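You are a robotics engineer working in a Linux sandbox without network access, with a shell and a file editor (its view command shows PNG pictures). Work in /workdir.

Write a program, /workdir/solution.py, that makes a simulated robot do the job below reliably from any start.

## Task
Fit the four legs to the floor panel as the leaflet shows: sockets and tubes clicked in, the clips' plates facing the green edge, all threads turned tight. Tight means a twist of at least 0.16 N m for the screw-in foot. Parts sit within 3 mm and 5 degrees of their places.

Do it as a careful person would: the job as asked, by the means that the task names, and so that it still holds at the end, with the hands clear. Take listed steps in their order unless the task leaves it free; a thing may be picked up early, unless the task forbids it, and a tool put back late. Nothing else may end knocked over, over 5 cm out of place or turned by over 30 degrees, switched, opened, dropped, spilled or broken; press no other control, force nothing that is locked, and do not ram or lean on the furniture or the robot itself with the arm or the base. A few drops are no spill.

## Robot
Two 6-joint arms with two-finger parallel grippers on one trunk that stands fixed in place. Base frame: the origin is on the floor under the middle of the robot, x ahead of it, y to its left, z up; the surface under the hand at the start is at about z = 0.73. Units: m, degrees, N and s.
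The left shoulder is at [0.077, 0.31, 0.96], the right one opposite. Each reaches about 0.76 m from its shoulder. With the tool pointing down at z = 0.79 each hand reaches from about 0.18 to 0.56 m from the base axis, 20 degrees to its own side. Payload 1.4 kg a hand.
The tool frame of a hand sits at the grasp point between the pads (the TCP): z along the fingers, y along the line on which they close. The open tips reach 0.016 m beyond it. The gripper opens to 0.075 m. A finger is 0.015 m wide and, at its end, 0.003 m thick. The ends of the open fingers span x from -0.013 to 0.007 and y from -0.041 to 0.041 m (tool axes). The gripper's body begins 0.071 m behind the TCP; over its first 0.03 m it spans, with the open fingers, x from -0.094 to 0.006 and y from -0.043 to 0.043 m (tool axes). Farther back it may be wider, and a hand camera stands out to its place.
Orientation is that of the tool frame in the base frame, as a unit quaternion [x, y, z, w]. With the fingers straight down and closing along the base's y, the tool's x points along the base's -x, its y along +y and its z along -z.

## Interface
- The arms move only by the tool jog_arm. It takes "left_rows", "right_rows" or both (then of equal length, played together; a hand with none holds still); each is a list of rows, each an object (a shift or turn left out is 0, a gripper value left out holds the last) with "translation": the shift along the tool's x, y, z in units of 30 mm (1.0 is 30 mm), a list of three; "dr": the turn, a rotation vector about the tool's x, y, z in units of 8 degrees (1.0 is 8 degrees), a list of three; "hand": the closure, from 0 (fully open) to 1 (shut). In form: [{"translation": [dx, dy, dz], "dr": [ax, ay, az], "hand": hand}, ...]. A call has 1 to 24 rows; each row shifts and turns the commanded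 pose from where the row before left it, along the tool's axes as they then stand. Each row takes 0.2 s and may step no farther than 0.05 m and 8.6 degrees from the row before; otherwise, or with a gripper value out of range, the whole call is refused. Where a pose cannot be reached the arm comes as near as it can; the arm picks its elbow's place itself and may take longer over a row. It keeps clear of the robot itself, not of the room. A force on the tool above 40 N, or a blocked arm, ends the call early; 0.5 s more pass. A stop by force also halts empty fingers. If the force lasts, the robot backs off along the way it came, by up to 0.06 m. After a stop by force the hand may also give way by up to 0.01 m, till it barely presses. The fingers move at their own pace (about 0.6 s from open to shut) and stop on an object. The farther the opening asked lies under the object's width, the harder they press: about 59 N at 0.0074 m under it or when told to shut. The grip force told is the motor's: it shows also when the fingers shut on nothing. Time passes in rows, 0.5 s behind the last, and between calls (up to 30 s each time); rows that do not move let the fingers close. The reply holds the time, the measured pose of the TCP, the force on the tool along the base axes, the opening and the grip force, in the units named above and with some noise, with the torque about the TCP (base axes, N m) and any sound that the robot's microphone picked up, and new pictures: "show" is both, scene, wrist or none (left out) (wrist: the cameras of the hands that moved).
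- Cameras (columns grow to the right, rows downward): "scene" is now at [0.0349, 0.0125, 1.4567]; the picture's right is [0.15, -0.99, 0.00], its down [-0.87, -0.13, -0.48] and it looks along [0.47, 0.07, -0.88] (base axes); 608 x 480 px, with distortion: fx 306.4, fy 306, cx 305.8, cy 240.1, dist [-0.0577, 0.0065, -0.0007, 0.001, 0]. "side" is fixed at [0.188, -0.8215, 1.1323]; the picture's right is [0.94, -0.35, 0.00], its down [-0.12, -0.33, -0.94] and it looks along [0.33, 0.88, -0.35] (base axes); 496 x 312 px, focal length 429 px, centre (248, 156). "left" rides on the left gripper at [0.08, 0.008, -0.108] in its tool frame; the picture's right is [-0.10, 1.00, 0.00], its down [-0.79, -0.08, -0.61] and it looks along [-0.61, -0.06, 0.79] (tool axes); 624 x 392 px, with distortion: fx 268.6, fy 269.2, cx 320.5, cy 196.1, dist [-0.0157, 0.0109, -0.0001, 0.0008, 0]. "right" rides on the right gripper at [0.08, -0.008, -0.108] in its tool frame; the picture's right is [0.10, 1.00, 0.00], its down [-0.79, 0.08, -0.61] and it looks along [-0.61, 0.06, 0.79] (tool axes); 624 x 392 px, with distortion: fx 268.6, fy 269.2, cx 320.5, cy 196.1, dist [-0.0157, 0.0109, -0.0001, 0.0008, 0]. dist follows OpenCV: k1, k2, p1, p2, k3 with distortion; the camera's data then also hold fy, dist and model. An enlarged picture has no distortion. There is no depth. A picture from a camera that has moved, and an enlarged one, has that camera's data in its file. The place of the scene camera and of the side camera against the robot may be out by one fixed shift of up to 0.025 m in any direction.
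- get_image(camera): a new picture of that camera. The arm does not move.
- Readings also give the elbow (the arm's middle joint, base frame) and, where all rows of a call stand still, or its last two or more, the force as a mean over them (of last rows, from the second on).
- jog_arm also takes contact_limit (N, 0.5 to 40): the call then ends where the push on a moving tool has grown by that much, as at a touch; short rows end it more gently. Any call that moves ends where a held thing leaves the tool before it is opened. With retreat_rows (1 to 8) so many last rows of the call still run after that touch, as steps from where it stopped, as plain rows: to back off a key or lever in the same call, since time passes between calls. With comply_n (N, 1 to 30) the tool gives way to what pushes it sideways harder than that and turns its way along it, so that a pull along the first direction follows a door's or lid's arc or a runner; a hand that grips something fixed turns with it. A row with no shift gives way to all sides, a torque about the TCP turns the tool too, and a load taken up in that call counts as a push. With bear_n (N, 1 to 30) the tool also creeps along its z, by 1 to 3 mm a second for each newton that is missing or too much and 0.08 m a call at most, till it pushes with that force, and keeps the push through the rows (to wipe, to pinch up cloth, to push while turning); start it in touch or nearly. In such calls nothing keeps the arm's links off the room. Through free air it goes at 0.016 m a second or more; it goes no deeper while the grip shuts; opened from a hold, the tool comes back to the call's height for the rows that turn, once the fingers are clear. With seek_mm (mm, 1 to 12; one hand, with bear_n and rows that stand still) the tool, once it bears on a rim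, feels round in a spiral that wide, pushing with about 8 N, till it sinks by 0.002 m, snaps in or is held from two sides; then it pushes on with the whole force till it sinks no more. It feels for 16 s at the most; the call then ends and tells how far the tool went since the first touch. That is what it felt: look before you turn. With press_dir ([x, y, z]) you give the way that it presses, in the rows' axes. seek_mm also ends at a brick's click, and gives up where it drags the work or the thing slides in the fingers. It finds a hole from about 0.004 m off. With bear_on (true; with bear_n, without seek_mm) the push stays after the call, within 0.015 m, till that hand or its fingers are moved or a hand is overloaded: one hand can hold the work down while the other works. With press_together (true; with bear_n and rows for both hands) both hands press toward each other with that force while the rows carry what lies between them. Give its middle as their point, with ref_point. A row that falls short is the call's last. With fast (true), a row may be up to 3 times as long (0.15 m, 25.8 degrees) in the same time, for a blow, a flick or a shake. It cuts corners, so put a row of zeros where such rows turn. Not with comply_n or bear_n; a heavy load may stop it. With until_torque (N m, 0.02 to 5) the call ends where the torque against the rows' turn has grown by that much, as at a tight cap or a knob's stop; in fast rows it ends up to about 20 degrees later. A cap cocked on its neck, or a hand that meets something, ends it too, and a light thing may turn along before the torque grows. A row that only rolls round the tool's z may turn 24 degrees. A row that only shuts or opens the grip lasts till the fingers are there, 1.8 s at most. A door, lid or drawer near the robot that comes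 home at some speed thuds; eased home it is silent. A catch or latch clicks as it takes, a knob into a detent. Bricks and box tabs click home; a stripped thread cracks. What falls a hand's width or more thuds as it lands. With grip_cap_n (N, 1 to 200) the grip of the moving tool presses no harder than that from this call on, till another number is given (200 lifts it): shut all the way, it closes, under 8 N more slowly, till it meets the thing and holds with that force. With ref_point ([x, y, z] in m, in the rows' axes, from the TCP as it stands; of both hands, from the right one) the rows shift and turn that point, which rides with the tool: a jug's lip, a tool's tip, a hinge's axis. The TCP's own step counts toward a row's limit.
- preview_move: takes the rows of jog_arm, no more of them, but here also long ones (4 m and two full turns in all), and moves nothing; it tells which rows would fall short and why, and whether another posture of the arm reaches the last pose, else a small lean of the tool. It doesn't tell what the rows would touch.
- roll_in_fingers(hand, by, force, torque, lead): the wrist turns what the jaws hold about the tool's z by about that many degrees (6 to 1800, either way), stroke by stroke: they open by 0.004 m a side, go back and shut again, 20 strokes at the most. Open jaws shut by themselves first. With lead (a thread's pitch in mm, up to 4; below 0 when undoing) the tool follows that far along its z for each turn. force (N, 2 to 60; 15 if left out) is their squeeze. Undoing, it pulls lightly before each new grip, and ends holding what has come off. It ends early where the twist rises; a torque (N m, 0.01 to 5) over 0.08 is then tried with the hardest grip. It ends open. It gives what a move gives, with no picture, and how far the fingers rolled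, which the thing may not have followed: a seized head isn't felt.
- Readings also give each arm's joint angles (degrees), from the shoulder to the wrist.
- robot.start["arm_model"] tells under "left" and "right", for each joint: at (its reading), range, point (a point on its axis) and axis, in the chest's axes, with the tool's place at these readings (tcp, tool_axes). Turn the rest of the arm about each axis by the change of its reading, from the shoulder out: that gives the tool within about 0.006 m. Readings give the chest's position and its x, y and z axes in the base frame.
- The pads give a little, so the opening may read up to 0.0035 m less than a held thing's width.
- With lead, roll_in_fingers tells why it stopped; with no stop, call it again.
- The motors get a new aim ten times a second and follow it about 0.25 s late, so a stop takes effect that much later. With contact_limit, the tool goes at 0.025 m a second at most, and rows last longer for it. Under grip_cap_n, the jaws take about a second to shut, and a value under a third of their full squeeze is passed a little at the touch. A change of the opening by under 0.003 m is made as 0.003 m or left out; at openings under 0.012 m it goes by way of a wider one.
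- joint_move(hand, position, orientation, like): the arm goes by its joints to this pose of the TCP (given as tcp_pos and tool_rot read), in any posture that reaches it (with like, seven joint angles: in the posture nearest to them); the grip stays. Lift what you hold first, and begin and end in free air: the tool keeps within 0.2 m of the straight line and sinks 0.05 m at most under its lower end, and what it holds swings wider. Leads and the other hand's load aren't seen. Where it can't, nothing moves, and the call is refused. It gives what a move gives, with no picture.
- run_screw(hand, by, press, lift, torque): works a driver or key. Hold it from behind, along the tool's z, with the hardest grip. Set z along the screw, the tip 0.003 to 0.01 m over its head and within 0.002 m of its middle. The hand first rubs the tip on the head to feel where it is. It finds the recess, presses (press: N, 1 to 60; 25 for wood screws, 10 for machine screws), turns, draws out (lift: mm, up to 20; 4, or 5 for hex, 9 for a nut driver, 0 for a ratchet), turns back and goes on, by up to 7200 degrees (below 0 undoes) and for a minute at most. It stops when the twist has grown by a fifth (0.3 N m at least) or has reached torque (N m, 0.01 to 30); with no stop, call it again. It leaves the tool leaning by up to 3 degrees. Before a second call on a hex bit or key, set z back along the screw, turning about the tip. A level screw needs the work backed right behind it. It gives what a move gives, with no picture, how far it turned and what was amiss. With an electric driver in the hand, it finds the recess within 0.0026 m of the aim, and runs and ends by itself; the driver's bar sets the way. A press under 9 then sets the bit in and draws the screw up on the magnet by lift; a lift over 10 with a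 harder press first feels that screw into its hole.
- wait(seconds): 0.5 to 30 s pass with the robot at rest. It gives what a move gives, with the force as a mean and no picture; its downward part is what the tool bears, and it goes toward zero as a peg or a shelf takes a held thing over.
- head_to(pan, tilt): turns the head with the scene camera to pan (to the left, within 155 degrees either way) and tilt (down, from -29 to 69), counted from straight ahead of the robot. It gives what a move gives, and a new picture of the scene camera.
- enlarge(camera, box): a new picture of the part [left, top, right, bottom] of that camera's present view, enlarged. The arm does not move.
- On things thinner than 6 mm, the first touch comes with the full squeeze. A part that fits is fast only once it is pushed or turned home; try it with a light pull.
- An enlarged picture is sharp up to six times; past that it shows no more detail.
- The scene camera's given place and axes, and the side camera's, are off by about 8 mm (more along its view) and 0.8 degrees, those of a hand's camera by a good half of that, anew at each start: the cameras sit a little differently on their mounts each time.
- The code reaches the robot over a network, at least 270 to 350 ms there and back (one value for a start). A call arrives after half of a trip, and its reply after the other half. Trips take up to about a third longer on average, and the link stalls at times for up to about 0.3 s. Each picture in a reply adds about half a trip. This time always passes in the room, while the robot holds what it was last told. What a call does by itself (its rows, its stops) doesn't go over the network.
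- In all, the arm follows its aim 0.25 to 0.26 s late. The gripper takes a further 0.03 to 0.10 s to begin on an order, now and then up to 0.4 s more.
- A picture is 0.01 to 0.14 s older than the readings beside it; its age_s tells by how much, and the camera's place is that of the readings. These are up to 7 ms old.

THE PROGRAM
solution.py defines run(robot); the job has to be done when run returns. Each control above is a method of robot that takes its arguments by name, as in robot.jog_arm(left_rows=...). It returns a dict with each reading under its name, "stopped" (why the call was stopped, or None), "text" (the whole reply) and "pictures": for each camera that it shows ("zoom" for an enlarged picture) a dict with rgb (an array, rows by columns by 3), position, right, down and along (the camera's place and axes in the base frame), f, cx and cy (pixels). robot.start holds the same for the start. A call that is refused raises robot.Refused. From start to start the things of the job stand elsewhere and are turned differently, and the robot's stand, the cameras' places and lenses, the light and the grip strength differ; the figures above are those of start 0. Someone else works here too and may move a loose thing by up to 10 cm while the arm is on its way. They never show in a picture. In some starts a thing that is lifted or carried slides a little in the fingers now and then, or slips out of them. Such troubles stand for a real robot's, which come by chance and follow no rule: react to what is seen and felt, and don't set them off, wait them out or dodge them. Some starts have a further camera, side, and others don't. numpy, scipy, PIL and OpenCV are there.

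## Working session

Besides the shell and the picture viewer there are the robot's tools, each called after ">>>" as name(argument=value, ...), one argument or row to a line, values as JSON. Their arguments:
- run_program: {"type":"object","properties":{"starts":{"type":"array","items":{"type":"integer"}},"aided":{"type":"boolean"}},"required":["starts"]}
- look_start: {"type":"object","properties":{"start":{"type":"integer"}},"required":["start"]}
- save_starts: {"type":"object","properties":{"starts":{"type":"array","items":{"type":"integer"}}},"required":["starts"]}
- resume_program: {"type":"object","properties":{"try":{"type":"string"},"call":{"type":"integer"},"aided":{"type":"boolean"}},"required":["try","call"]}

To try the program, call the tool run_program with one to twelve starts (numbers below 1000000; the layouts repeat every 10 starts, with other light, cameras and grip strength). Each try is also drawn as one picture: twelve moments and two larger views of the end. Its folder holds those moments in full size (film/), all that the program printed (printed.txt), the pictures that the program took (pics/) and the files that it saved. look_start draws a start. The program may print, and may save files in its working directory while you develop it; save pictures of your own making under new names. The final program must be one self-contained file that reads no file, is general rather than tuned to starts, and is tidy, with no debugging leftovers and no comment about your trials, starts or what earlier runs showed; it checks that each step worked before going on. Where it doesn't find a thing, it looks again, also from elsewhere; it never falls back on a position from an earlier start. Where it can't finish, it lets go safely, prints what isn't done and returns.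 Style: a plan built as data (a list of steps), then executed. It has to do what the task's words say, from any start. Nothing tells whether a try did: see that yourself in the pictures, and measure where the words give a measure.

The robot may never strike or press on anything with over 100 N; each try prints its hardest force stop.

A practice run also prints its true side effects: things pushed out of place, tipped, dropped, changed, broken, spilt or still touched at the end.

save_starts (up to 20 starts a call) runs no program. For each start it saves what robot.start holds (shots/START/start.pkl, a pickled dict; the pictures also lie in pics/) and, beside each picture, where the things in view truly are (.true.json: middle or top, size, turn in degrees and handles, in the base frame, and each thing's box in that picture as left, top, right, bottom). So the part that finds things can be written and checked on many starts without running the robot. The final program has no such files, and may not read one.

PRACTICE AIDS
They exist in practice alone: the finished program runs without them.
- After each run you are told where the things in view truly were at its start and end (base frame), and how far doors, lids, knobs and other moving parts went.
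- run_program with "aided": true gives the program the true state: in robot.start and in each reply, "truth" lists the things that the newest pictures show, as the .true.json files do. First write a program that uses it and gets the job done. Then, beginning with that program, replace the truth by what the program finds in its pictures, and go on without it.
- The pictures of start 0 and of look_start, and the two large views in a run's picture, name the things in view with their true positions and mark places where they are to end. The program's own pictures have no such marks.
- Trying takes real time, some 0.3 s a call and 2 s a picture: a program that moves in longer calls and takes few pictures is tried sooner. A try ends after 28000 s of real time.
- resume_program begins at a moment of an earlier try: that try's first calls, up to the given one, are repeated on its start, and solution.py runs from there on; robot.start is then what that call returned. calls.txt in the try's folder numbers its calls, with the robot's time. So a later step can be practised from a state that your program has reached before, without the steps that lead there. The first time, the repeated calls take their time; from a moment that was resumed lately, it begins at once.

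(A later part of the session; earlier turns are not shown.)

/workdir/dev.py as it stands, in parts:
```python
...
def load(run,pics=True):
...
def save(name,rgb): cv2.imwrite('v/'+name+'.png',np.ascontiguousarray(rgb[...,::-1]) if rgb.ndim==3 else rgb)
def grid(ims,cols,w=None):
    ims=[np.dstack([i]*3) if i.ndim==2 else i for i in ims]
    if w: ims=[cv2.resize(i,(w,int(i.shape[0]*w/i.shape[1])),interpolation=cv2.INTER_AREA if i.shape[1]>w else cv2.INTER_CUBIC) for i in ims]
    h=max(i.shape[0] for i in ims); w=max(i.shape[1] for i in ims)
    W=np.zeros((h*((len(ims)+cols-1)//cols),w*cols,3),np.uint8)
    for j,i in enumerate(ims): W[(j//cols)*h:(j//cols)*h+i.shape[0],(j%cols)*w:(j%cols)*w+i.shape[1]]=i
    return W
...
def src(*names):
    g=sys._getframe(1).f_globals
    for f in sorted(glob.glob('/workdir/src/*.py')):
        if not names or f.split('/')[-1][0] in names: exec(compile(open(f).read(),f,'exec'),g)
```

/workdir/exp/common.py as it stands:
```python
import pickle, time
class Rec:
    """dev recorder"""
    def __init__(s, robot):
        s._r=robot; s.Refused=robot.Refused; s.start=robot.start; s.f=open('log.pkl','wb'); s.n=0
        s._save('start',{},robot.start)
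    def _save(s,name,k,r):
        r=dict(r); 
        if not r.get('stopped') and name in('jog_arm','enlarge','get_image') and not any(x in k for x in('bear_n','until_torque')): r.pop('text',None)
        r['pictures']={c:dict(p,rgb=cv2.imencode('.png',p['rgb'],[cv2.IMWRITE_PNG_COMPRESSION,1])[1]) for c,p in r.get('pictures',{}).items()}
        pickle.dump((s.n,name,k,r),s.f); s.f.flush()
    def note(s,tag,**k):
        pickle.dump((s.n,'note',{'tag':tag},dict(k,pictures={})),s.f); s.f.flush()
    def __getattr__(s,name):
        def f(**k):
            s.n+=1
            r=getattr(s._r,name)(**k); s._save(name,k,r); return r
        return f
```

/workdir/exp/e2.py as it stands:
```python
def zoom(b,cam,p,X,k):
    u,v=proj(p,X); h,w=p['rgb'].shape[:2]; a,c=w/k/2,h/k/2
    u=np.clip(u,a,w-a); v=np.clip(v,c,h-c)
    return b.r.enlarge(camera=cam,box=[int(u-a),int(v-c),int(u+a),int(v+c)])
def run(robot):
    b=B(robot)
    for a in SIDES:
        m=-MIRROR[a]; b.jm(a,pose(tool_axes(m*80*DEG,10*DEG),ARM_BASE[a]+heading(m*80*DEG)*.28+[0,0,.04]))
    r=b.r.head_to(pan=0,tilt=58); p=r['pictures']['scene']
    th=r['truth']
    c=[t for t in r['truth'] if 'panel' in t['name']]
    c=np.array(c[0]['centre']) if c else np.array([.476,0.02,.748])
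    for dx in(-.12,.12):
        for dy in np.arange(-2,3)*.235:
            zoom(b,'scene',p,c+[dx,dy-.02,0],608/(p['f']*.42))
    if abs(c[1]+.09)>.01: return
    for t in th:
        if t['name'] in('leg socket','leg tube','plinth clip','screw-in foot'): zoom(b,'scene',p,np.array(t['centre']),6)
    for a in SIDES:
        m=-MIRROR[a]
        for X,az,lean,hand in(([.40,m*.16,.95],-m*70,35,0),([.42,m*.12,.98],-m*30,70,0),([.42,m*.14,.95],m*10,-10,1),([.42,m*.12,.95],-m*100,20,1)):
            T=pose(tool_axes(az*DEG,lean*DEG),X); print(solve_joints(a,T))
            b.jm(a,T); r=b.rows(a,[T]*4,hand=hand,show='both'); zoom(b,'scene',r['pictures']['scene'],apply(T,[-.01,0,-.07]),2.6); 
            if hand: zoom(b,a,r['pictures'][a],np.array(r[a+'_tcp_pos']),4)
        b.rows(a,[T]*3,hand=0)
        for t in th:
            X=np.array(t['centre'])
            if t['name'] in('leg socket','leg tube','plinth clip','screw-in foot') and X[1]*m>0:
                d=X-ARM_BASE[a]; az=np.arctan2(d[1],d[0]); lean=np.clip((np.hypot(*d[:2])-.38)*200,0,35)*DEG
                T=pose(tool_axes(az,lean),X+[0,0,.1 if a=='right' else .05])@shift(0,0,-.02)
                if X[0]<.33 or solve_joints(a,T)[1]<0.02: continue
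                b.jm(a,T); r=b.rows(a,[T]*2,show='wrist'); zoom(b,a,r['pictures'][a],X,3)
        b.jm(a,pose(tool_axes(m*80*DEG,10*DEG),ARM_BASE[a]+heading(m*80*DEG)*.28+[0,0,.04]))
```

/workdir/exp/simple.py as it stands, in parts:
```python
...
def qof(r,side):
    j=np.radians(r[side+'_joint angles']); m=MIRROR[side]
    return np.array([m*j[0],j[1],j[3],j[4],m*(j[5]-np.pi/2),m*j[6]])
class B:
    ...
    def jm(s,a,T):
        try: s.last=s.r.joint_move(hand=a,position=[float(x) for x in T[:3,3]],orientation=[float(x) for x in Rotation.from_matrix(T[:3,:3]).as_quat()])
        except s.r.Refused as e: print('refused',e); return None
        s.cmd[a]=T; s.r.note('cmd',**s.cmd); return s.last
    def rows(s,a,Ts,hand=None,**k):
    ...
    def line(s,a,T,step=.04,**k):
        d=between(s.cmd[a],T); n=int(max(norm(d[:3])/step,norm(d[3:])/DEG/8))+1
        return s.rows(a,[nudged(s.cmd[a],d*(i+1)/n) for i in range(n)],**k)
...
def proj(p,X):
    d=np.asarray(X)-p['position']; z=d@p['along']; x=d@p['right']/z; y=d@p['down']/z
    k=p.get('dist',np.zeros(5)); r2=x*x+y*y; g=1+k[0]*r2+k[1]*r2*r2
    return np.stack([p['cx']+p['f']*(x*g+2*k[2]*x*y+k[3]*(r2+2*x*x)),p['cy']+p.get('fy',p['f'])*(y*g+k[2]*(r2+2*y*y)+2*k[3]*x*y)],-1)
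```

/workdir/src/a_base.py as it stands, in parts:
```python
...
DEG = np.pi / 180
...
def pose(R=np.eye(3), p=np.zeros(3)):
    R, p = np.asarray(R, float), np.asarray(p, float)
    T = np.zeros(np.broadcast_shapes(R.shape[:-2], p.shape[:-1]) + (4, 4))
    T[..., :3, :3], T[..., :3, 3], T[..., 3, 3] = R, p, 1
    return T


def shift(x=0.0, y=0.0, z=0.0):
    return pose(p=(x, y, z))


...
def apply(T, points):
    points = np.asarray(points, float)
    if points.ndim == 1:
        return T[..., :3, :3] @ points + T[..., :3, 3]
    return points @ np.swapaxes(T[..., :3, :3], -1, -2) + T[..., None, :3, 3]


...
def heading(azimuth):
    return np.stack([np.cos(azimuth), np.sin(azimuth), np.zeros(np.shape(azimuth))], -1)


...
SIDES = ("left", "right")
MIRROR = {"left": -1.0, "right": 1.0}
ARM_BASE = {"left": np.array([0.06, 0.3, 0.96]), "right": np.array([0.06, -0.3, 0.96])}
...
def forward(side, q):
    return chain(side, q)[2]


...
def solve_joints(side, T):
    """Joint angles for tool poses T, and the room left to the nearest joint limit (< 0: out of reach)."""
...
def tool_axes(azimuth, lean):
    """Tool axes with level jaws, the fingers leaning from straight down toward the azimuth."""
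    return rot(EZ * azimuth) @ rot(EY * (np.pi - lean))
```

>>> run_program(
  starts=[3,4,5,6,7,8,9],
  aided=true,
)

```text
start 3: the program ran to its end; ended at 11 s after 13 calls; force stops 0; side effects: none; picture: runs/005_start3/film.png
truly, at the start (base frame, m): plinth clip middle [0.577, 0.494, 0.748], turned 9.0 degrees; plinth clip middle [0.391, 0.532, 0.748], turned 134.0 degrees; leg socket middle [0.334, 0.458, 0.758], turned -2.0 degrees; leg tube middle [0.299, -0.101, 0.755], turned -32.0 degrees; screw-in foot middle [0.621, -0.29, 0.758], turned 72.0 degrees; leg socket middle [0.38, 0.36, 0.76], turned -90.0 degrees; leg tube middle [0.399, -0.336, 0.755], turned 49.0 degrees; screw-in foot middle [0.47, -0.105, 0.758], turned -43.0 degrees; leg socket middle [0.47, 0.45, 0.76], turned -90.0 degrees; leg tube middle [0.295, 0.038, 0.755], turned -54.0 degrees; screw-in foot middle [0.402, -0.274, 0.758], turned -171.0 degrees; leg socket middle [0.462, 0.307, 0.758], turned -69.0 degrees; leg tube middle [0.594, -0.159, 0.755], turned 154.0 degrees; screw-in foot middle [0.322, -0.269, 0.758], turned 93.0 degrees; leg kit board middle [0.475, 0.11, 0.747], turned -90.0 degrees; unit floor panel middle [0.476, 0.11, 0.748], turned -90.0 degrees
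truly, at the end (base frame, m): plinth clip middle [0.577, 0.494, 0.748], turned 9.0 degrees; plinth clip middle [0.391, 0.532, 0.748], turned 134.0 degrees; leg socket middle [0.334, 0.458, 0.758], turned -2.0 degrees; leg tube middle [0.299, -0.101, 0.755], turned -32.0 degrees; screw-in foot middle [0.621, -0.29, 0.758], turned 72.0 degrees; leg socket middle [0.38, 0.36, 0.76], turned -90.0 degrees; leg tube middle [0.399, -0.336, 0.755], turned 49.0 degrees; screw-in foot middle [0.47, -0.105, 0.758], turned -43.0 degrees; leg socket middle [0.47, 0.45, 0.76], turned -90.0 degrees; leg tube middle [0.295, 0.038, 0.755], turned -54.0 degrees; screw-in foot middle [0.402, -0.274, 0.758], turned -171.0 degrees; leg socket middle [0.462, 0.307, 0.758], turned -69.0 degrees; leg tube middle [0.594, -0.159, 0.755], turned 154.0 degrees; screw-in foot middle [0.322, -0.269, 0.758], turned 93.0 degrees

start 4: the program ran to its end; ended at 10 s after 13 calls; force stops 0; side effects: none; picture: runs/005_start4/film.png
truly, at the start (base frame, m): plinth clip middle [0.579, 0.376, 0.748], turned -3.0 degrees; plinth clip middle [0.609, 0.092, 0.748], turned -115.0 degrees; leg socket middle [0.28, 0.289, 0.758], turned 148.0 degrees; leg tube middle [0.439, -0.163, 0.786], turned -69.0 degrees; screw-in foot middle [0.564, -0.216, 0.758], turned 175.0 degrees; leg socket middle [0.504, 0.279, 0.757], turned -49.0 degrees; leg tube middle [0.439, -0.229, 0.755], turned -177.0 degrees; screw-in foot middle [0.301, -0.326, 0.758], turned -169.0 degrees; leg socket middle [0.386, 0.253, 0.758], turned -159.0 degrees; leg tube middle [0.541, -0.152, 0.755], turned 160.0 degrees; screw-in foot middle [0.244, -0.101, 0.758], turned -155.0 degrees; leg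 socket middle [0.386, 0.496, 0.757], turned -66.0 degrees; leg tube middle [0.604, -0.025, 0.755], turned -155.0 degrees; screw-in foot middle [0.489, -0.447, 0.749], turned 24.0 degrees; unit floor panel middle [0.426, 0.06, 0.748], turned -90.0 degrees; leg kit board middle [0.425, 0.06, 0.747], turned -90.0 degrees
truly, at the end (base frame, m): plinth clip middle [0.579, 0.376, 0.748], turned -3.0 degrees; plinth clip middle [0.609, 0.092, 0.748], turned -115.0 degrees; leg socket middle [0.28, 0.289, 0.758], turned 148.0 degrees; leg tube middle [0.439, -0.163, 0.786], turned -69.0 degrees; screw-in foot middle [0.564, -0.216, 0.758], turned 175.0 degrees; leg socket middle [0.504, 0.279, 0.757], turned -49.0 degrees; leg tube middle [0.439, -0.229, 0.755], turned -177.0 degrees; screw-in foot middle [0.301, -0.326, 0.758], turned -169.0 degrees; leg socket middle [0.386, 0.253, 0.758], turned -159.0 degrees; leg tube middle [0.541, -0.152, 0.755], turned 160.0 degrees; screw-in foot middle [0.244, -0.101, 0.758], turned -155.0 degrees; leg socket middle [0.386, 0.496, 0.757], turned -66.0 degrees; leg tube middle [0.604, -0.025, 0.755], turned -155.0 degrees; screw-in foot middle [0.489, -0.447, 0.749], turned 24.0 degrees

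start 5: the program ran to its end; ended at 11 s after 13 calls; force stops 0; side effects: none; picture: runs/005_start5/film.png
truly, at the start (base frame, m): plinth clip middle [0.558, 0.422, 0.748], turned 162.0 degrees; plinth clip middle [0.421, 0.437, 0.748], turned -14.0 degrees; leg socket middle [0.279, 0.412, 0.758], turned -158.0 degrees; leg tube middle [0.239, -0.27, 0.755], turned -15.0 degrees; screw-in foot middle [0.598, -0.291, 0.758], turned 82.0 degrees; leg socket middle [0.542, 0.232, 0.757], turned 115.0 degrees; leg tube middle [0.447, -0.441, 0.755], turned 54.0 degrees; screw-in foot middle [0.351, -0.348, 0.757], turned 26.0 degrees; leg socket middle [0.251, 0.292, 0.757], turned -128.0 degrees; leg tube middle [0.559, -0.416, 0.755], turned 56.0 degrees; screw-in foot middle [0.263, -0.346, 0.758], turned -158.0 degrees; leg socket middle [0.466, 0.213, 0.758], turned 179.0 degrees; leg tube middle [0.438, -0.205, 0.755], turned -173.0 degrees; screw-in foot middle [0.38, -0.442, 0.758], turned -14.0 degrees; leg kit board middle [0.425, 0.01, 0.747], turned -90.0 degrees; unit floor panel middle [0.426, 0.01, 0.748], turned -90.0 degrees
truly, at the end (base frame, m): plinth clip middle [0.558, 0.422, 0.748], turned 162.0 degrees; plinth clip middle [0.421, 0.437, 0.748], turned -14.0 degrees; leg socket middle [0.279, 0.412, 0.758], turned -158.0 degrees; leg tube middle [0.239, -0.27, 0.755], turned -15.0 degrees; screw-in foot middle [0.598, -0.291, 0.758], turned 82.0 degrees; leg socket middle [0.542, 0.232, 0.757], turned 115.0 degrees; leg tube middle [0.447, -0.441, 0.755], turned 54.0 degrees; screw-in foot middle [0.351, -0.348, 0.757], turned 26.0 degrees; leg socket middle [0.251, 0.292, 0.757], turned -128.0 degrees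; leg tube middle [0.559, -0.416, 0.755], turned 56.0 degrees; screw-in foot middle [0.263, -0.346, 0.758], turned -158.0 degrees; leg socket middle [0.466, 0.213, 0.758], turned 179.0 degrees; leg tube middle [0.438, -0.205, 0.755], turned -173.0 degrees; screw-in foot middle [0.38, -0.442, 0.758], turned -14.0 degrees

start 6: the program ran to its end; ended at 10 s after 13 calls; force stops 0; side effects: none; picture: runs/005_start6/film.png
truly, at the start (base frame, m): plinth clip middle [0.546, 0.524, 0.748], turned 63.0 degrees; plinth clip middle [0.661, 0.188, 0.748], turned -61.0 degrees; leg socket middle [0.289, 0.23, 0.757], turned -93.0 degrees; leg tube middle [0.596, -0.166, 0.755], turned -70.0 degrees; screw-in foot middle [0.305, -0.273, 0.758], turned -63.0 degrees; leg socket middle [0.296, 0.339, 0.757], turned 8.0 degrees; leg tube middle [0.381, -0.323, 0.755], turned 107.0 degrees; screw-in foot middle [0.488, -0.223, 0.757], turned -51.0 degrees; leg socket middle [0.379, 0.539, 0.757], turned -111.0 degrees; leg tube middle [0.636, -0.27, 0.755], turned -32.0 degrees; screw-in foot middle [0.576, -0.366, 0.75], turned -173.0 degrees; leg socket middle [0.63, 0.475, 0.757], turned 22.0 degrees; leg tube middle [0.299, -0.103, 0.755], turned 8.0 degrees; screw-in foot middle [0.455, -0.425, 0.749], turned 14.0 degrees; unit floor panel middle [0.476, 0.11, 0.748], turned -90.0 degrees
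truly, at the end (base frame, m): plinth clip middle [0.546, 0.524, 0.748], turned 63.0 degrees; plinth clip middle [0.661, 0.188, 0.748], turned -61.0 degrees; leg socket middle [0.289, 0.23, 0.757], turned -93.0 degrees; leg tube middle [0.596, -0.166, 0.755], turned -70.0 degrees; screw-in foot middle [0.305, -0.273, 0.758], turned -63.0 degrees; leg socket middle [0.296, 0.339, 0.757], turned 8.0 degrees; leg tube middle [0.381, -0.323, 0.755], turned 107.0 degrees; screw-in foot middle [0.488, -0.223, 0.757], turned -51.0 degrees; leg socket middle [0.379, 0.539, 0.757], turned -111.0 degrees; leg tube middle [0.636, -0.27, 0.755], turned -32.0 degrees; screw-in foot middle [0.576, -0.366, 0.75], turned -173.0 degrees; leg socket middle [0.63, 0.475, 0.757], turned 22.0 degrees; leg tube middle [0.299, -0.103, 0.755], turned 8.0 degrees; screw-in foot middle [0.455, -0.425, 0.749], turned 14.0 degrees

start 7: the program ran to its end; ended at 11 s after 13 calls; force stops 0; side effects: none; picture: runs/005_start7/film.png
truly, at the start (base frame, m): plinth clip middle [0.567, 0.32, 0.748], turned -86.0 degrees; plinth clip middle [0.658, 0.147, 0.748], turned -27.0 degrees; leg socket middle [0.317, 0.218, 0.758], turned -122.0 degrees; leg tube middle [0.634, -0.482, 0.755], turned -13.0 degrees; screw-in foot middle [0.564, -0.534, 0.758], turned 8.0 degrees; leg socket middle [0.299, 0.309, 0.757], turned 167.0 degrees; leg tube middle [0.354, -0.451, 0.755], turned -160.0 degrees; screw-in foot middle [0.31, -0.306, 0.758], turned 108.0 degrees; leg socket middle [0.548, 0.167, 0.757], turned -18.0 degrees; leg tube middle [0.428, -0.534, 0.755], turned -52.0 degrees; screw-in foot middle [0.607, -0.336, 0.758], turned -65.0 degrees; leg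 socket middle [0.448, 0.34, 0.757], turned -21.0 degrees; leg tube middle [0.478, -0.416, 0.786], turned 105.0 degrees; screw-in foot middle [0.308, -0.388, 0.758], turned -16.0 degrees; leg kit board middle [0.475, -0.09, 0.747], turned -90.0 degrees; unit floor panel middle [0.476, -0.09, 0.748], turned -90.0 degrees
truly, at the end (base frame, m): plinth clip middle [0.567, 0.32, 0.748], turned -86.0 degrees; plinth clip middle [0.658, 0.147, 0.748], turned -27.0 degrees; leg socket middle [0.317, 0.218, 0.758], turned -122.0 degrees; leg tube middle [0.634, -0.482, 0.755], turned -13.0 degrees; screw-in foot middle [0.564, -0.534, 0.758], turned 8.0 degrees; leg socket middle [0.299, 0.309, 0.757], turned 167.0 degrees; leg tube middle [0.354, -0.451, 0.755], turned -160.0 degrees; screw-in foot middle [0.31, -0.306, 0.758], turned 108.0 degrees; leg socket middle [0.548, 0.167, 0.757], turned -18.0 degrees; leg tube middle [0.428, -0.534, 0.755], turned -52.0 degrees; screw-in foot middle [0.607, -0.336, 0.758], turned -65.0 degrees; leg socket middle [0.448, 0.34, 0.757], turned -21.0 degrees; leg tube middle [0.478, -0.416, 0.786], turned 105.0 degrees; screw-in foot middle [0.308, -0.388, 0.758], turned -16.0 degrees

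start 8: the program ran to its end; ended at 10 s after 13 calls; force stops 0; side effects: none; picture: runs/005_start8/film.png
truly, at the start (base frame, m): plinth clip middle [0.564, 0.353, 0.748], turned -70.0 degrees; plinth clip middle [0.625, 0.219, 0.748], turned 156.0 degrees; leg socket middle [0.315, 0.279, 0.757], turned 92.0 degrees; leg tube middle [0.306, 0.017, 0.755], turned -29.0 degrees; screw-in foot middle [0.535, -0.215, 0.762], turned -90.0 degrees; leg socket middle [0.545, 0.435, 0.757], turned 106.0 degrees; leg tube middle [0.302, -0.094, 0.755], turned 150.0 degrees; screw-in foot middle [0.375, -0.384, 0.758], turned 133.0 degrees; leg socket middle [0.649, 0.341, 0.757], turned -57.0 degrees; leg tube middle [0.488, -0.3, 0.755], turned -179.0 degrees; screw-in foot middle [0.481, -0.512, 0.749], turned 105.0 degrees; leg socket middle [0.302, 0.203, 0.757], turned -87.0 degrees; leg tube middle [0.554, -0.429, 0.755], turned -78.0 degrees; screw-in foot middle [0.616, -0.289, 0.758], turned 165.0 degrees
truly, at the end (base frame, m): plinth clip middle [0.564, 0.353, 0.748], turned -70.0 degrees; plinth clip middle [0.625, 0.219, 0.748], turned 156.0 degrees; leg socket middle [0.315, 0.279, 0.757], turned 92.0 degrees; leg tube middle [0.306, 0.017, 0.755], turned -29.0 degrees; screw-in foot middle [0.535, -0.215, 0.762], turned -90.0 degrees; leg socket middle [0.545, 0.435, 0.757], turned 106.0 degrees; leg tube middle [0.302, -0.094, 0.755], turned 150.0 degrees; screw-in foot middle [0.375, -0.384, 0.758], turned 133.0 degrees; leg socket middle [0.649, 0.341, 0.757], turned -57.0 degrees; leg tube middle [0.488, -0.3, 0.755], turned -179.0 degrees; screw-in foot middle [0.481, -0.512, 0.749], turned 105.0 degrees;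 leg socket middle [0.302, 0.203, 0.757], turned -87.0 degrees; leg tube middle [0.554, -0.429, 0.755], turned -78.0 degrees; screw-in foot middle [0.616, -0.289, 0.758], turned 165.0 degrees

start 9: the program ran to its end; ended at 11 s after 13 calls; force stops 0; side effects: none; picture: runs/005_start9/film.png
truly, at the start (base frame, m): plinth clip middle [0.565, 0.453, 0.748], turned -68.0 degrees; plinth clip middle [0.249, 0.315, 0.748], turned 130.0 degrees; leg socket middle [0.269, 0.455, 0.758], turned -153.0 degrees; leg tube middle [0.542, -0.264, 0.755], turned 176.0 degrees; screw-in foot middle [0.277, -0.242, 0.758], turned 6.0 degrees; leg socket middle [0.572, 0.35, 0.757], turned 121.0 degrees; leg tube middle [0.505, -0.367, 0.752], turned -73.0 degrees; screw-in foot middle [0.367, -0.349, 0.758], turned -162.0 degrees; leg socket middle [0.419, 0.513, 0.757], turned -173.0 degrees; leg tube middle [0.554, -0.186, 0.755], turned -138.0 degrees; screw-in foot middle [0.598, -0.107, 0.758], turned -12.0 degrees; leg socket middle [0.473, 0.427, 0.758], turned 17.0 degrees; leg tube middle [0.238, -0.03, 0.755], turned -40.0 degrees; screw-in foot middle [0.422, -0.214, 0.758], turned -5.0 degrees; electric cross screwdriver middle [0.679, -0.118, 0.889], turned -90.0 degrees; cross screwdriver middle [0.68, -0.201, 0.831], turned -90.0 degrees
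truly, at the end (base frame, m): plinth clip middle [0.565, 0.453, 0.748], turned -68.0 degrees; plinth clip middle [0.249, 0.315, 0.748], turned 130.0 degrees; leg socket middle [0.269, 0.455, 0.758], turned -153.0 degrees; leg tube middle [0.542, -0.264, 0.755], turned 176.0 degrees; screw-in foot middle [0.277, -0.242, 0.758], turned 6.0 degrees; leg socket middle [0.572, 0.35, 0.757], turned 121.0 degrees; leg tube middle [0.505, -0.367, 0.752], turned -73.0 degrees; screw-in foot middle [0.367, -0.349, 0.758], turned -162.0 degrees; leg socket middle [0.419, 0.513, 0.757], turned -173.0 degrees; leg tube middle [0.554, -0.186, 0.755], turned -138.0 degrees; screw-in foot middle [0.598, -0.107, 0.758], turned -12.0 degrees; leg socket middle [0.473, 0.427, 0.758], turned 17.0 degrees; leg tube middle [0.238, -0.03, 0.755], turned -40.0 degrees; screw-in foot middle [0.422, -0.214, 0.758], turned -5.0 degrees
```

```bash
cd /workdir; cat > t.py <<'E'
from dev import *
L=load('005_start7'); Z=[r['pictures']['zoom']['rgb'] for n,nm,k,r in L if nm=='enlarge']; print(len(Z))
save('a',grid(Z[24:30],3))
E
python3 t.py
```

```text
10Traceback (most recent call last):
  File "/workdir/t.py", line 3, in <module>
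    save('a',grid(Z[24:30],3))
             ~~~~^^^^^^^^^^^^
  File "/workdir/dev.py", line 19, in grid
    h=max(i.shape[0] for i in ims); w=max(i.shape[1] for i in ims)
ValueError: max() iterable argument is empty
```

View /workdir/v/a.png

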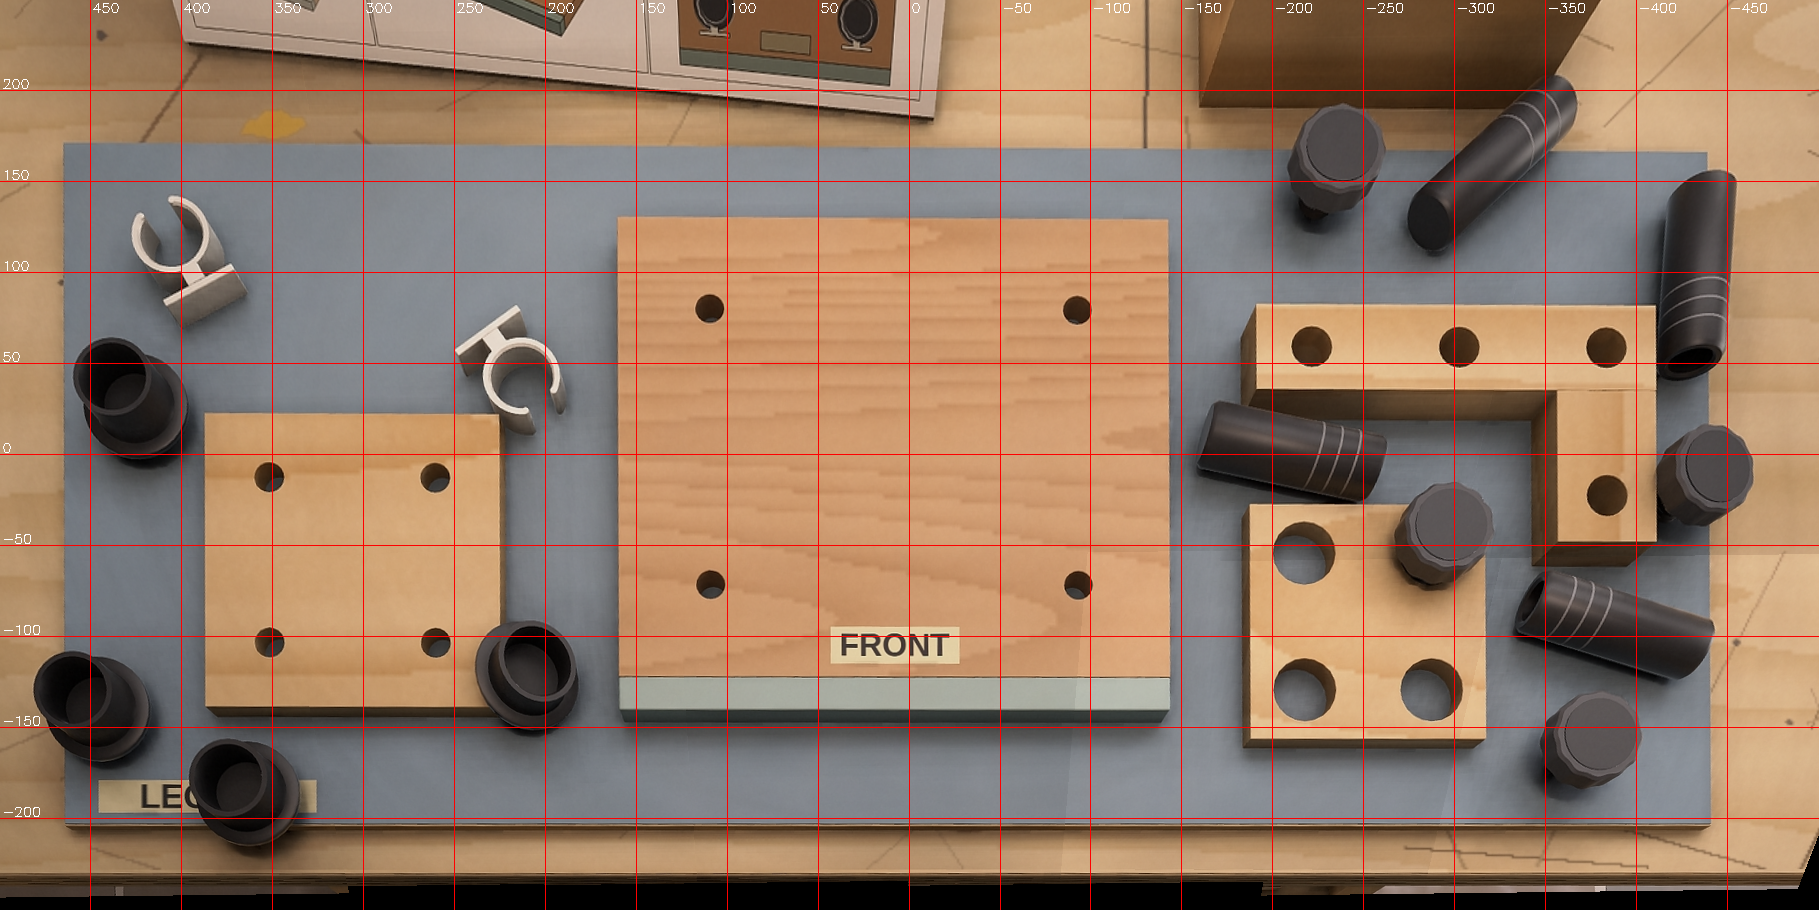

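```bash
cd /workdir
sed -i 's/else np.array(\[.476,0.02,.748\])/else np.array([.476,-0.09,.748])/' exp/e2.py && cat src/a_base.py exp/common.py exp/simple.py exp/e2.py > solution.py
```

```text
(no output)
```

>>> run_program(
  starts=[7],
  aided=true,
)

```text
start 7: the program crashed; ended at 29 s after 35 calls; force stops 0; side effects: none; picture: runs/006_start7/film.png
truly, at the start (base frame, m): plinth clip middle [0.567, 0.32, 0.748], turned -86.0 degrees; plinth clip middle [0.658, 0.147, 0.748], turned -27.0 degrees; leg socket middle [0.317, 0.218, 0.758], turned -122.0 degrees; leg tube middle [0.634, -0.482, 0.755], turned -13.0 degrees; screw-in foot middle [0.564, -0.534, 0.758], turned 8.0 degrees; leg socket middle [0.299, 0.309, 0.757], turned 167.0 degrees; leg tube middle [0.354, -0.451, 0.755], turned -160.0 degrees; screw-in foot middle [0.31, -0.306, 0.758], turned 108.0 degrees; leg socket middle [0.548, 0.167, 0.757], turned -18.0 degrees; leg tube middle [0.428, -0.534, 0.755], turned -52.0 degrees; screw-in foot middle [0.607, -0.336, 0.758], turned -65.0 degrees; leg socket middle [0.448, 0.34, 0.757], turned -21.0 degrees; leg tube middle [0.478, -0.416, 0.786], turned 105.0 degrees; screw-in foot middle [0.308, -0.388, 0.758], turned -16.0 degrees; leg kit board middle [0.475, -0.09, 0.747], turned -90.0 degrees; unit floor panel middle [0.476, -0.09, 0.748], turned -90.0 degrees
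truly, at the end (base frame, m): plinth clip middle [0.567, 0.32, 0.748], turned -86.0 degrees; plinth clip middle [0.658, 0.147, 0.748], turned -27.0 degrees; leg socket middle [0.317, 0.218, 0.758], turned -122.0 degrees; leg tube middle [0.634, -0.482, 0.755], turned -13.0 degrees; screw-in foot middle [0.564, -0.534, 0.758], turned 8.0 degrees; leg socket middle [0.299, 0.309, 0.757], turned 167.0 degrees; leg tube middle [0.354, -0.451, 0.755], turned -160.0 degrees; screw-in foot middle [0.31, -0.306, 0.758], turned 108.0 degrees; leg socket middle [0.548, 0.167, 0.757], turned -18.0 degrees; leg tube middle [0.428, -0.534, 0.755], turned -52.0 degrees; screw-in foot middle [0.607, -0.336, 0.758], turned -65.0 degrees; leg socket middle [0.448, 0.34, 0.757], turned -21.0 degrees; leg tube middle [0.478, -0.416, 0.786], turned 105.0 degrees; screw-in foot middle [0.308, -0.388, 0.758], turned -16.0 degrees; unit floor panel middle [0.476, -0.09, 0.748], turned -90.0 degrees; leg kit board middle [0.475, -0.09, 0.747], turned -90.0 degrees
(array([-0.259 ,  0.1302,  1.846 ,  0.7849,  0.4901,  0.8664]), array(0.751))
(array([-0.4316, -0.1993,  2.4843, -0.3638,  0.0864,  0.0315]), array(0.57))
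(array([-0.3298,  0.8529,  0.7762,  1.6656,  0.084 , -0.4978]), array(-0.1297))
refused it found no way there; nothing moved
Traceback (most recent call last):
  File "solution.py", line 229, in run
    b.jm(a,T); r=b.rows(a,[T]*4,hand=hand,show='both'); zoom(b,'scene',r['pictures']['scene'],apply(T,[-.01,0,-.07]),2.6);
                 ~~~~~~^^^^^^^^^^^^^^^^^^^^^^^^^^^^^^^
  File "solution.py", line 189, in rows
    s.last=s.r.jog_arm(**{a+'_rows':rows},**k); s.r.note('cmd',**s.cmd)
           ~~~~~~~~~~~^^^^^^^^^^^^^^^^^^^^^^^^
  File "solution.py", line 168, in f
    r=getattr(s._r,name)(**k); s._save(name,k,r); return r
Refused: row 1 steps farther than a row can; nothing moved
```

```bash
cd /workdir; cat > t.py <<'E'
from dev import *
L=load('006_start7'); Z=[r['pictures']['zoom']['rgb'] for n,nm,k,r in L if nm=='enlarge']; print(len(Z),[k['camera'][0] for n,nm,k,r in L if nm=='enlarge'])
g=lambda i:(255*(i/255.)**.6).astype(np.uint8)
save('a',grid([g(z) for z in Z[24:33]],3))
E
python3 t.py
```

```text
26 ['s', 's', 's', 's', 's', 's', 's', 's', 's', 's', 's', 's', 's', 's', 's', 's', 's', 's', 's', 's', 's', 's', 's', 's', 's', 's']
```

View /workdir/v/a.png

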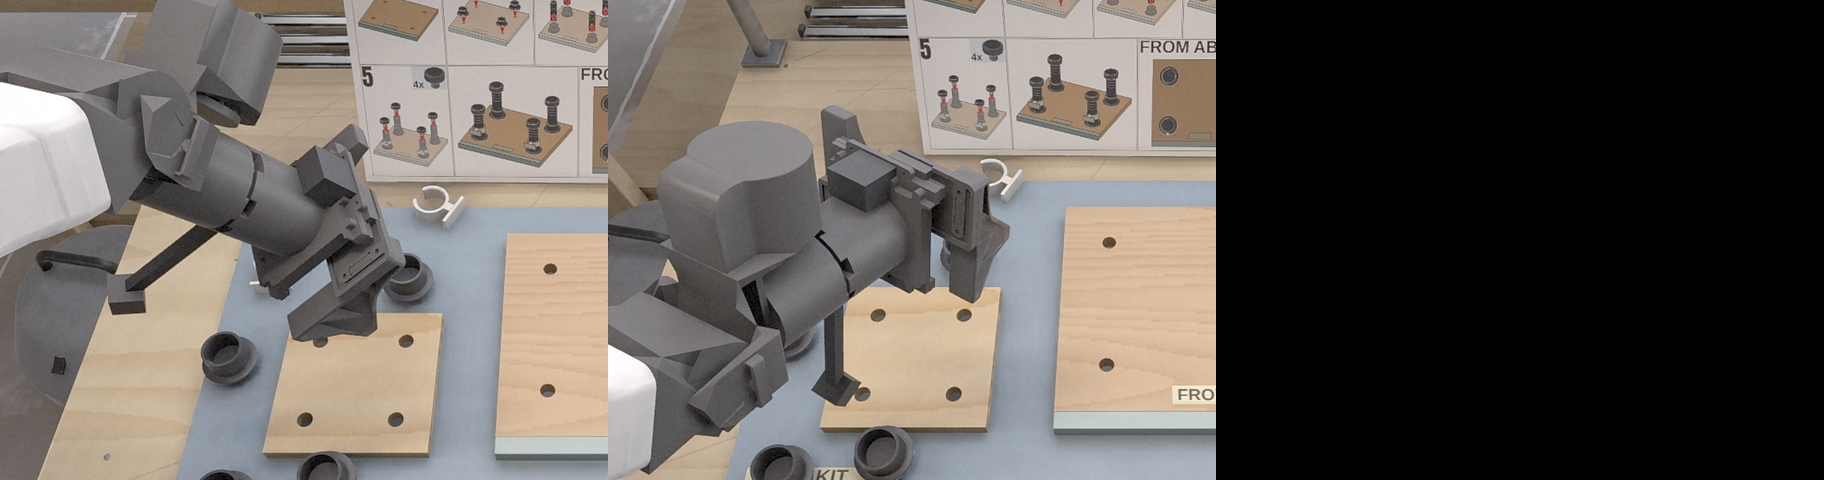

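```bash
cd /workdir && python3 - <<'E'
s=open('exp/e2.py').read()
s=s[:s.index("    c=[t for t in r['truth']")]+'''
    for t in th:
        if t['name'] in('leg socket','leg tube','plinth clip','screw-in foot'): zoom(b,'scene',p,np.array(t['centre']),6)
    a='right'; sp=robot.start['pictures']['side']
    for X,az,lean,hand in(([.38,-.36,.97],-22,5,0),([.38,-.36,.97],68,0,0),([.38,-.36,.97],68,0,1)):
        T=pose(tool_axes(az*DEG,lean*DEG),X); print(solve_joints(a,T)[1])
        if not b.jm(a,T): continue
        r=b.rows(a,[T]*4,hand=hand,show='wrist'); zoom(b,'side',sp,apply(T,[-.01,0,-.1]),1.2); 
        zoom(b,a,r['pictures'][a],np.array(r[a+'_tcp_pos']),4 if hand else 2.5)
    b.rows(a,[T]*3,hand=0)
    for a in SIDES[::-1]:
        m=-MIRROR[a]
        for t in th:
            X=np.array(t['centre'])
            if t['name'] in('leg socket','leg tube','plinth clip','screw-in foot') and X[1]*m>0:
                d=X-ARM_BASE[a]; az=np.arctan2(d[1],d[0]); lean=np.clip((np.hypot(*d[:2])-.38)*200,0,35)*DEG
                T=pose(tool_axes(az,lean),X+[0,0,.09 if a=='right' else .05])@shift(0,0,-.02)
                if X[0]<.33 or solve_joints(a,T)[1]<0.02 or not b.jm(a,T): continue
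                r=b.rows(a,[T]*2,show='wrist'); zoom(b,a,r['pictures'][a],X,3)
        b.jm(a,pose(tool_axes(m*80*DEG,10*DEG),ARM_BASE[a]+heading(m*80*DEG)*.28+[0,0,.04]))
'''
open('exp/e3.py','w').write(s)
E
cat src/a_base.py exp/common.py exp/simple.py exp/e3.py > solution.py
```

```text
(no output)
```

>>> run_program(
  starts=[6],
  aided=true,
)

```text
start 6: the program ran to its end; ended at 63 s after 62 calls; force stops 0; side effects: none; picture: runs/007_start6/film.png
truly, at the start (base frame, m): plinth clip middle [0.546, 0.524, 0.748], turned 63.0 degrees; plinth clip middle [0.661, 0.188, 0.748], turned -61.0 degrees; leg socket middle [0.289, 0.23, 0.757], turned -93.0 degrees; leg tube middle [0.596, -0.166, 0.755], turned -70.0 degrees; screw-in foot middle [0.305, -0.273, 0.758], turned -63.0 degrees; leg socket middle [0.296, 0.339, 0.757], turned 8.0 degrees; leg tube middle [0.381, -0.323, 0.755], turned 107.0 degrees; screw-in foot middle [0.488, -0.223, 0.757], turned -51.0 degrees; leg socket middle [0.379, 0.539, 0.757], turned -111.0 degrees; leg tube middle [0.636, -0.27, 0.755], turned -32.0 degrees; screw-in foot middle [0.576, -0.366, 0.75], turned -173.0 degrees; leg socket middle [0.63, 0.475, 0.757], turned 22.0 degrees; leg tube middle [0.299, -0.103, 0.755], turned 8.0 degrees; screw-in foot middle [0.455, -0.425, 0.749], turned 14.0 degrees; unit floor panel middle [0.476, 0.11, 0.748], turned -90.0 degrees
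truly, at the end (base frame, m): plinth clip middle [0.546, 0.524, 0.748], turned 63.0 degrees; plinth clip middle [0.661, 0.188, 0.748], turned -61.0 degrees; leg socket middle [0.289, 0.23, 0.757], turned -93.0 degrees; leg tube middle [0.596, -0.166, 0.755], turned -70.0 degrees; screw-in foot middle [0.305, -0.273, 0.758], turned -63.0 degrees; leg socket middle [0.296, 0.339, 0.757], turned 8.0 degrees; leg tube middle [0.381, -0.323, 0.755], turned 107.0 degrees; screw-in foot middle [0.488, -0.223, 0.757], turned -51.0 degrees; leg socket middle [0.379, 0.539, 0.757], turned -111.0 degrees; leg tube middle [0.636, -0.27, 0.755], turned -32.0 degrees; screw-in foot middle [0.576, -0.366, 0.75], turned -173.0 degrees; leg socket middle [0.63, 0.475, 0.757], turned 22.0 degrees; leg tube middle [0.299, -0.103, 0.755], turned 8.0 degrees; screw-in foot middle [0.455, -0.425, 0.749], turned 14.0 degrees
truly, parts that move: way bar (green end pushed in: it drives in; red: o slides from -5 (shut) to 5 (open) mm: 5 at the start, 5 to 5 on the way, 5 at the end
0.289719826709685
0.22750853762375245
0.22750853762375245
```

```bash
cd /workdir; cat > t.py <<'E'
from dev import *; src('a'); exec(open('exp/simple.py').read())
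L=load('007_start6'); ims=[]
g=lambda i:(255*(i/255.)**.6).astype(np.uint8)
print([k['camera'][:2] for n,nm,k,r in L if nm=='enlarge'])
for n,nm,k,r in L:
    if 'right_tcp_pos' in r: T=forward('right',qof(r,'right'))
    if nm=='enlarge' and k['camera']=='side':
        p=r['pictures']['zoom']; s=.0004; a=np.arange(-.12,.12,s); z=np.arange(-.26,.05,s); A,Z=np.meshgrid(a,z)
        X=np.stack([A,0*A,Z],-1) if not ims else np.stack([0*A-.02,A,Z],-1)
        uv=proj(p,X@T[:3,:3].T+T[:3,3]).astype(np.float32); M=g(cv2.remap(p['rgb'],uv[...,0],uv[...,1],cv2.INTER_CUBIC))
        for v in np.arange(-.1,.12,.02): u=int((v+.12)/s); cv2.line(M,(u,0),(u,999),(255,0,0),1); cv2.putText(M,'%d'%round(v*1e3),(u+2,12),0,.45,(255,255,0))
        for v in np.arange(-.24,.05,.02): u=int((v+.26)/s); cv2.line(M,(0,u),(999,u),(255,0,0),1); cv2.putText(M,'%d'%round(v*1e3),(2,u-2),0,.45,(255,255,0))
        ims.append(M)
save('a',grid(ims,3))
E
python3 t.py
```

```text
['sc', 'sc', 'sc', 'sc', 'sc', 'sc', 'sc', 'sc', 'sc', 'sc', 'sc', 'sc', 'sc', 'sc', 'si', 'ri', 'si', 'ri', 'si', 'ri', 'ri', 'ri', 'ri', 'ri', 'ri', 'ri', 'le', 'le', 'le', 'le']
```

View /workdir/v/a.png

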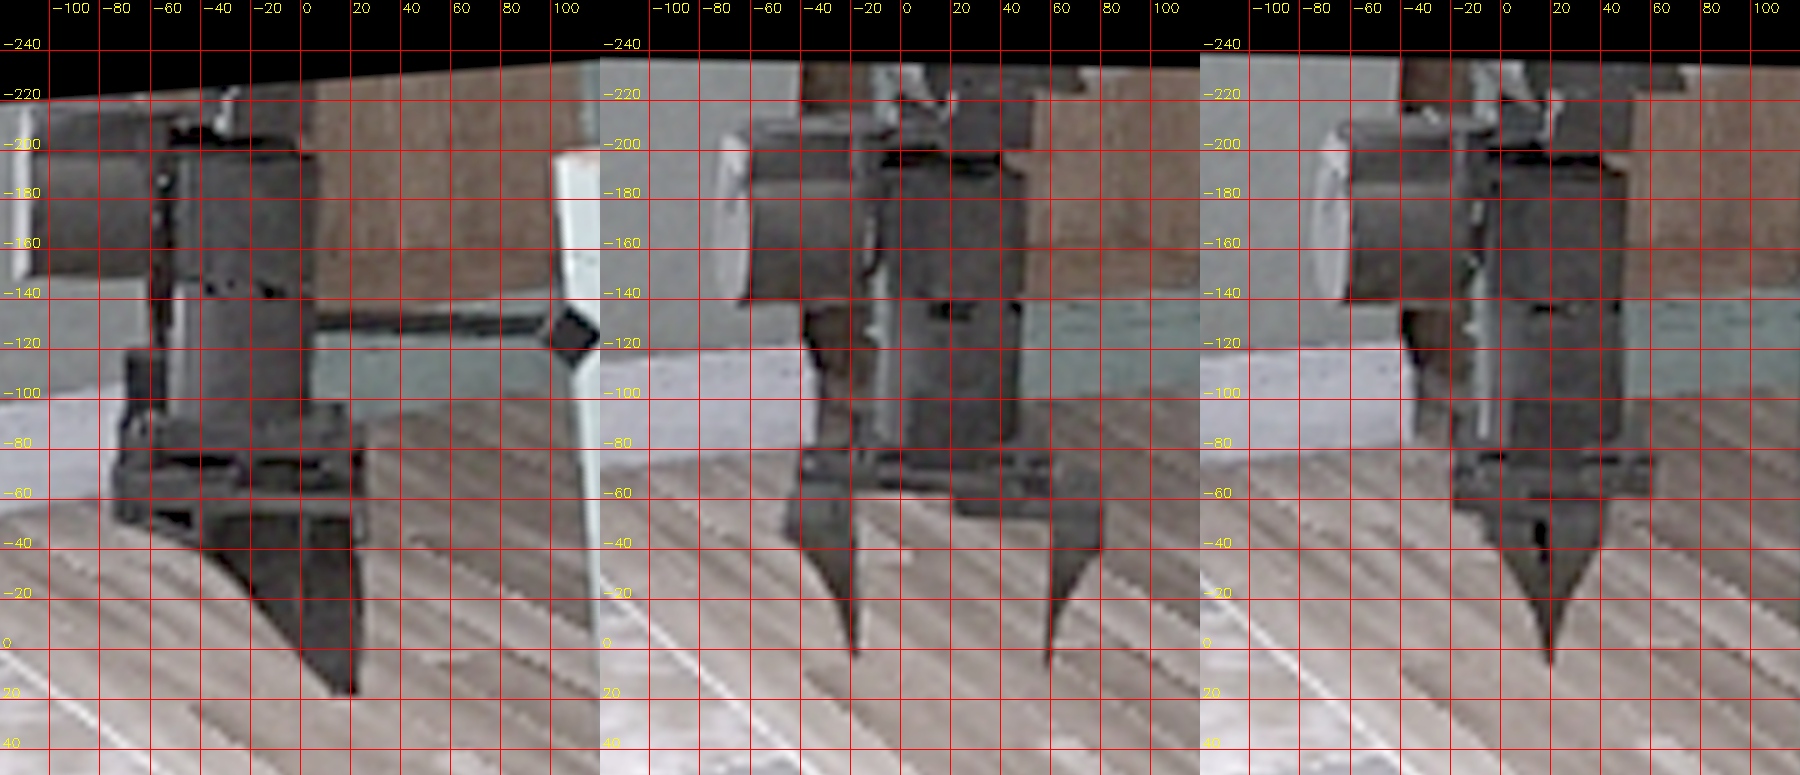

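```bash
cd /workdir
cat > t.py <<'E'
from dev import *
L=load('007_start6'); Z=[r['pictures']['zoom']['rgb'] for n,nm,k,r in L if nm=='enlarge']
g=lambda i:(255*(i/255.)**.6).astype(np.uint8)
c=lambda z,s=2:cv2.resize(z[z.shape[0]//2-100:z.shape[0]//2+100,204:404],None,fx=1.5,fy=1.5,interpolation=cv2.INTER_CUBIC)
A=grid([g(c(Z[i])) for i in(0,2,3,7,10,13)],6); B=grid([g(z) for z in [Z[15],Z[19]]+Z[21:26:2]+Z[24:25]+Z[26:29]],3,600)
save('a',np.vstack([A,B]))
E
python3 t.py
```

```text
(no output)
```

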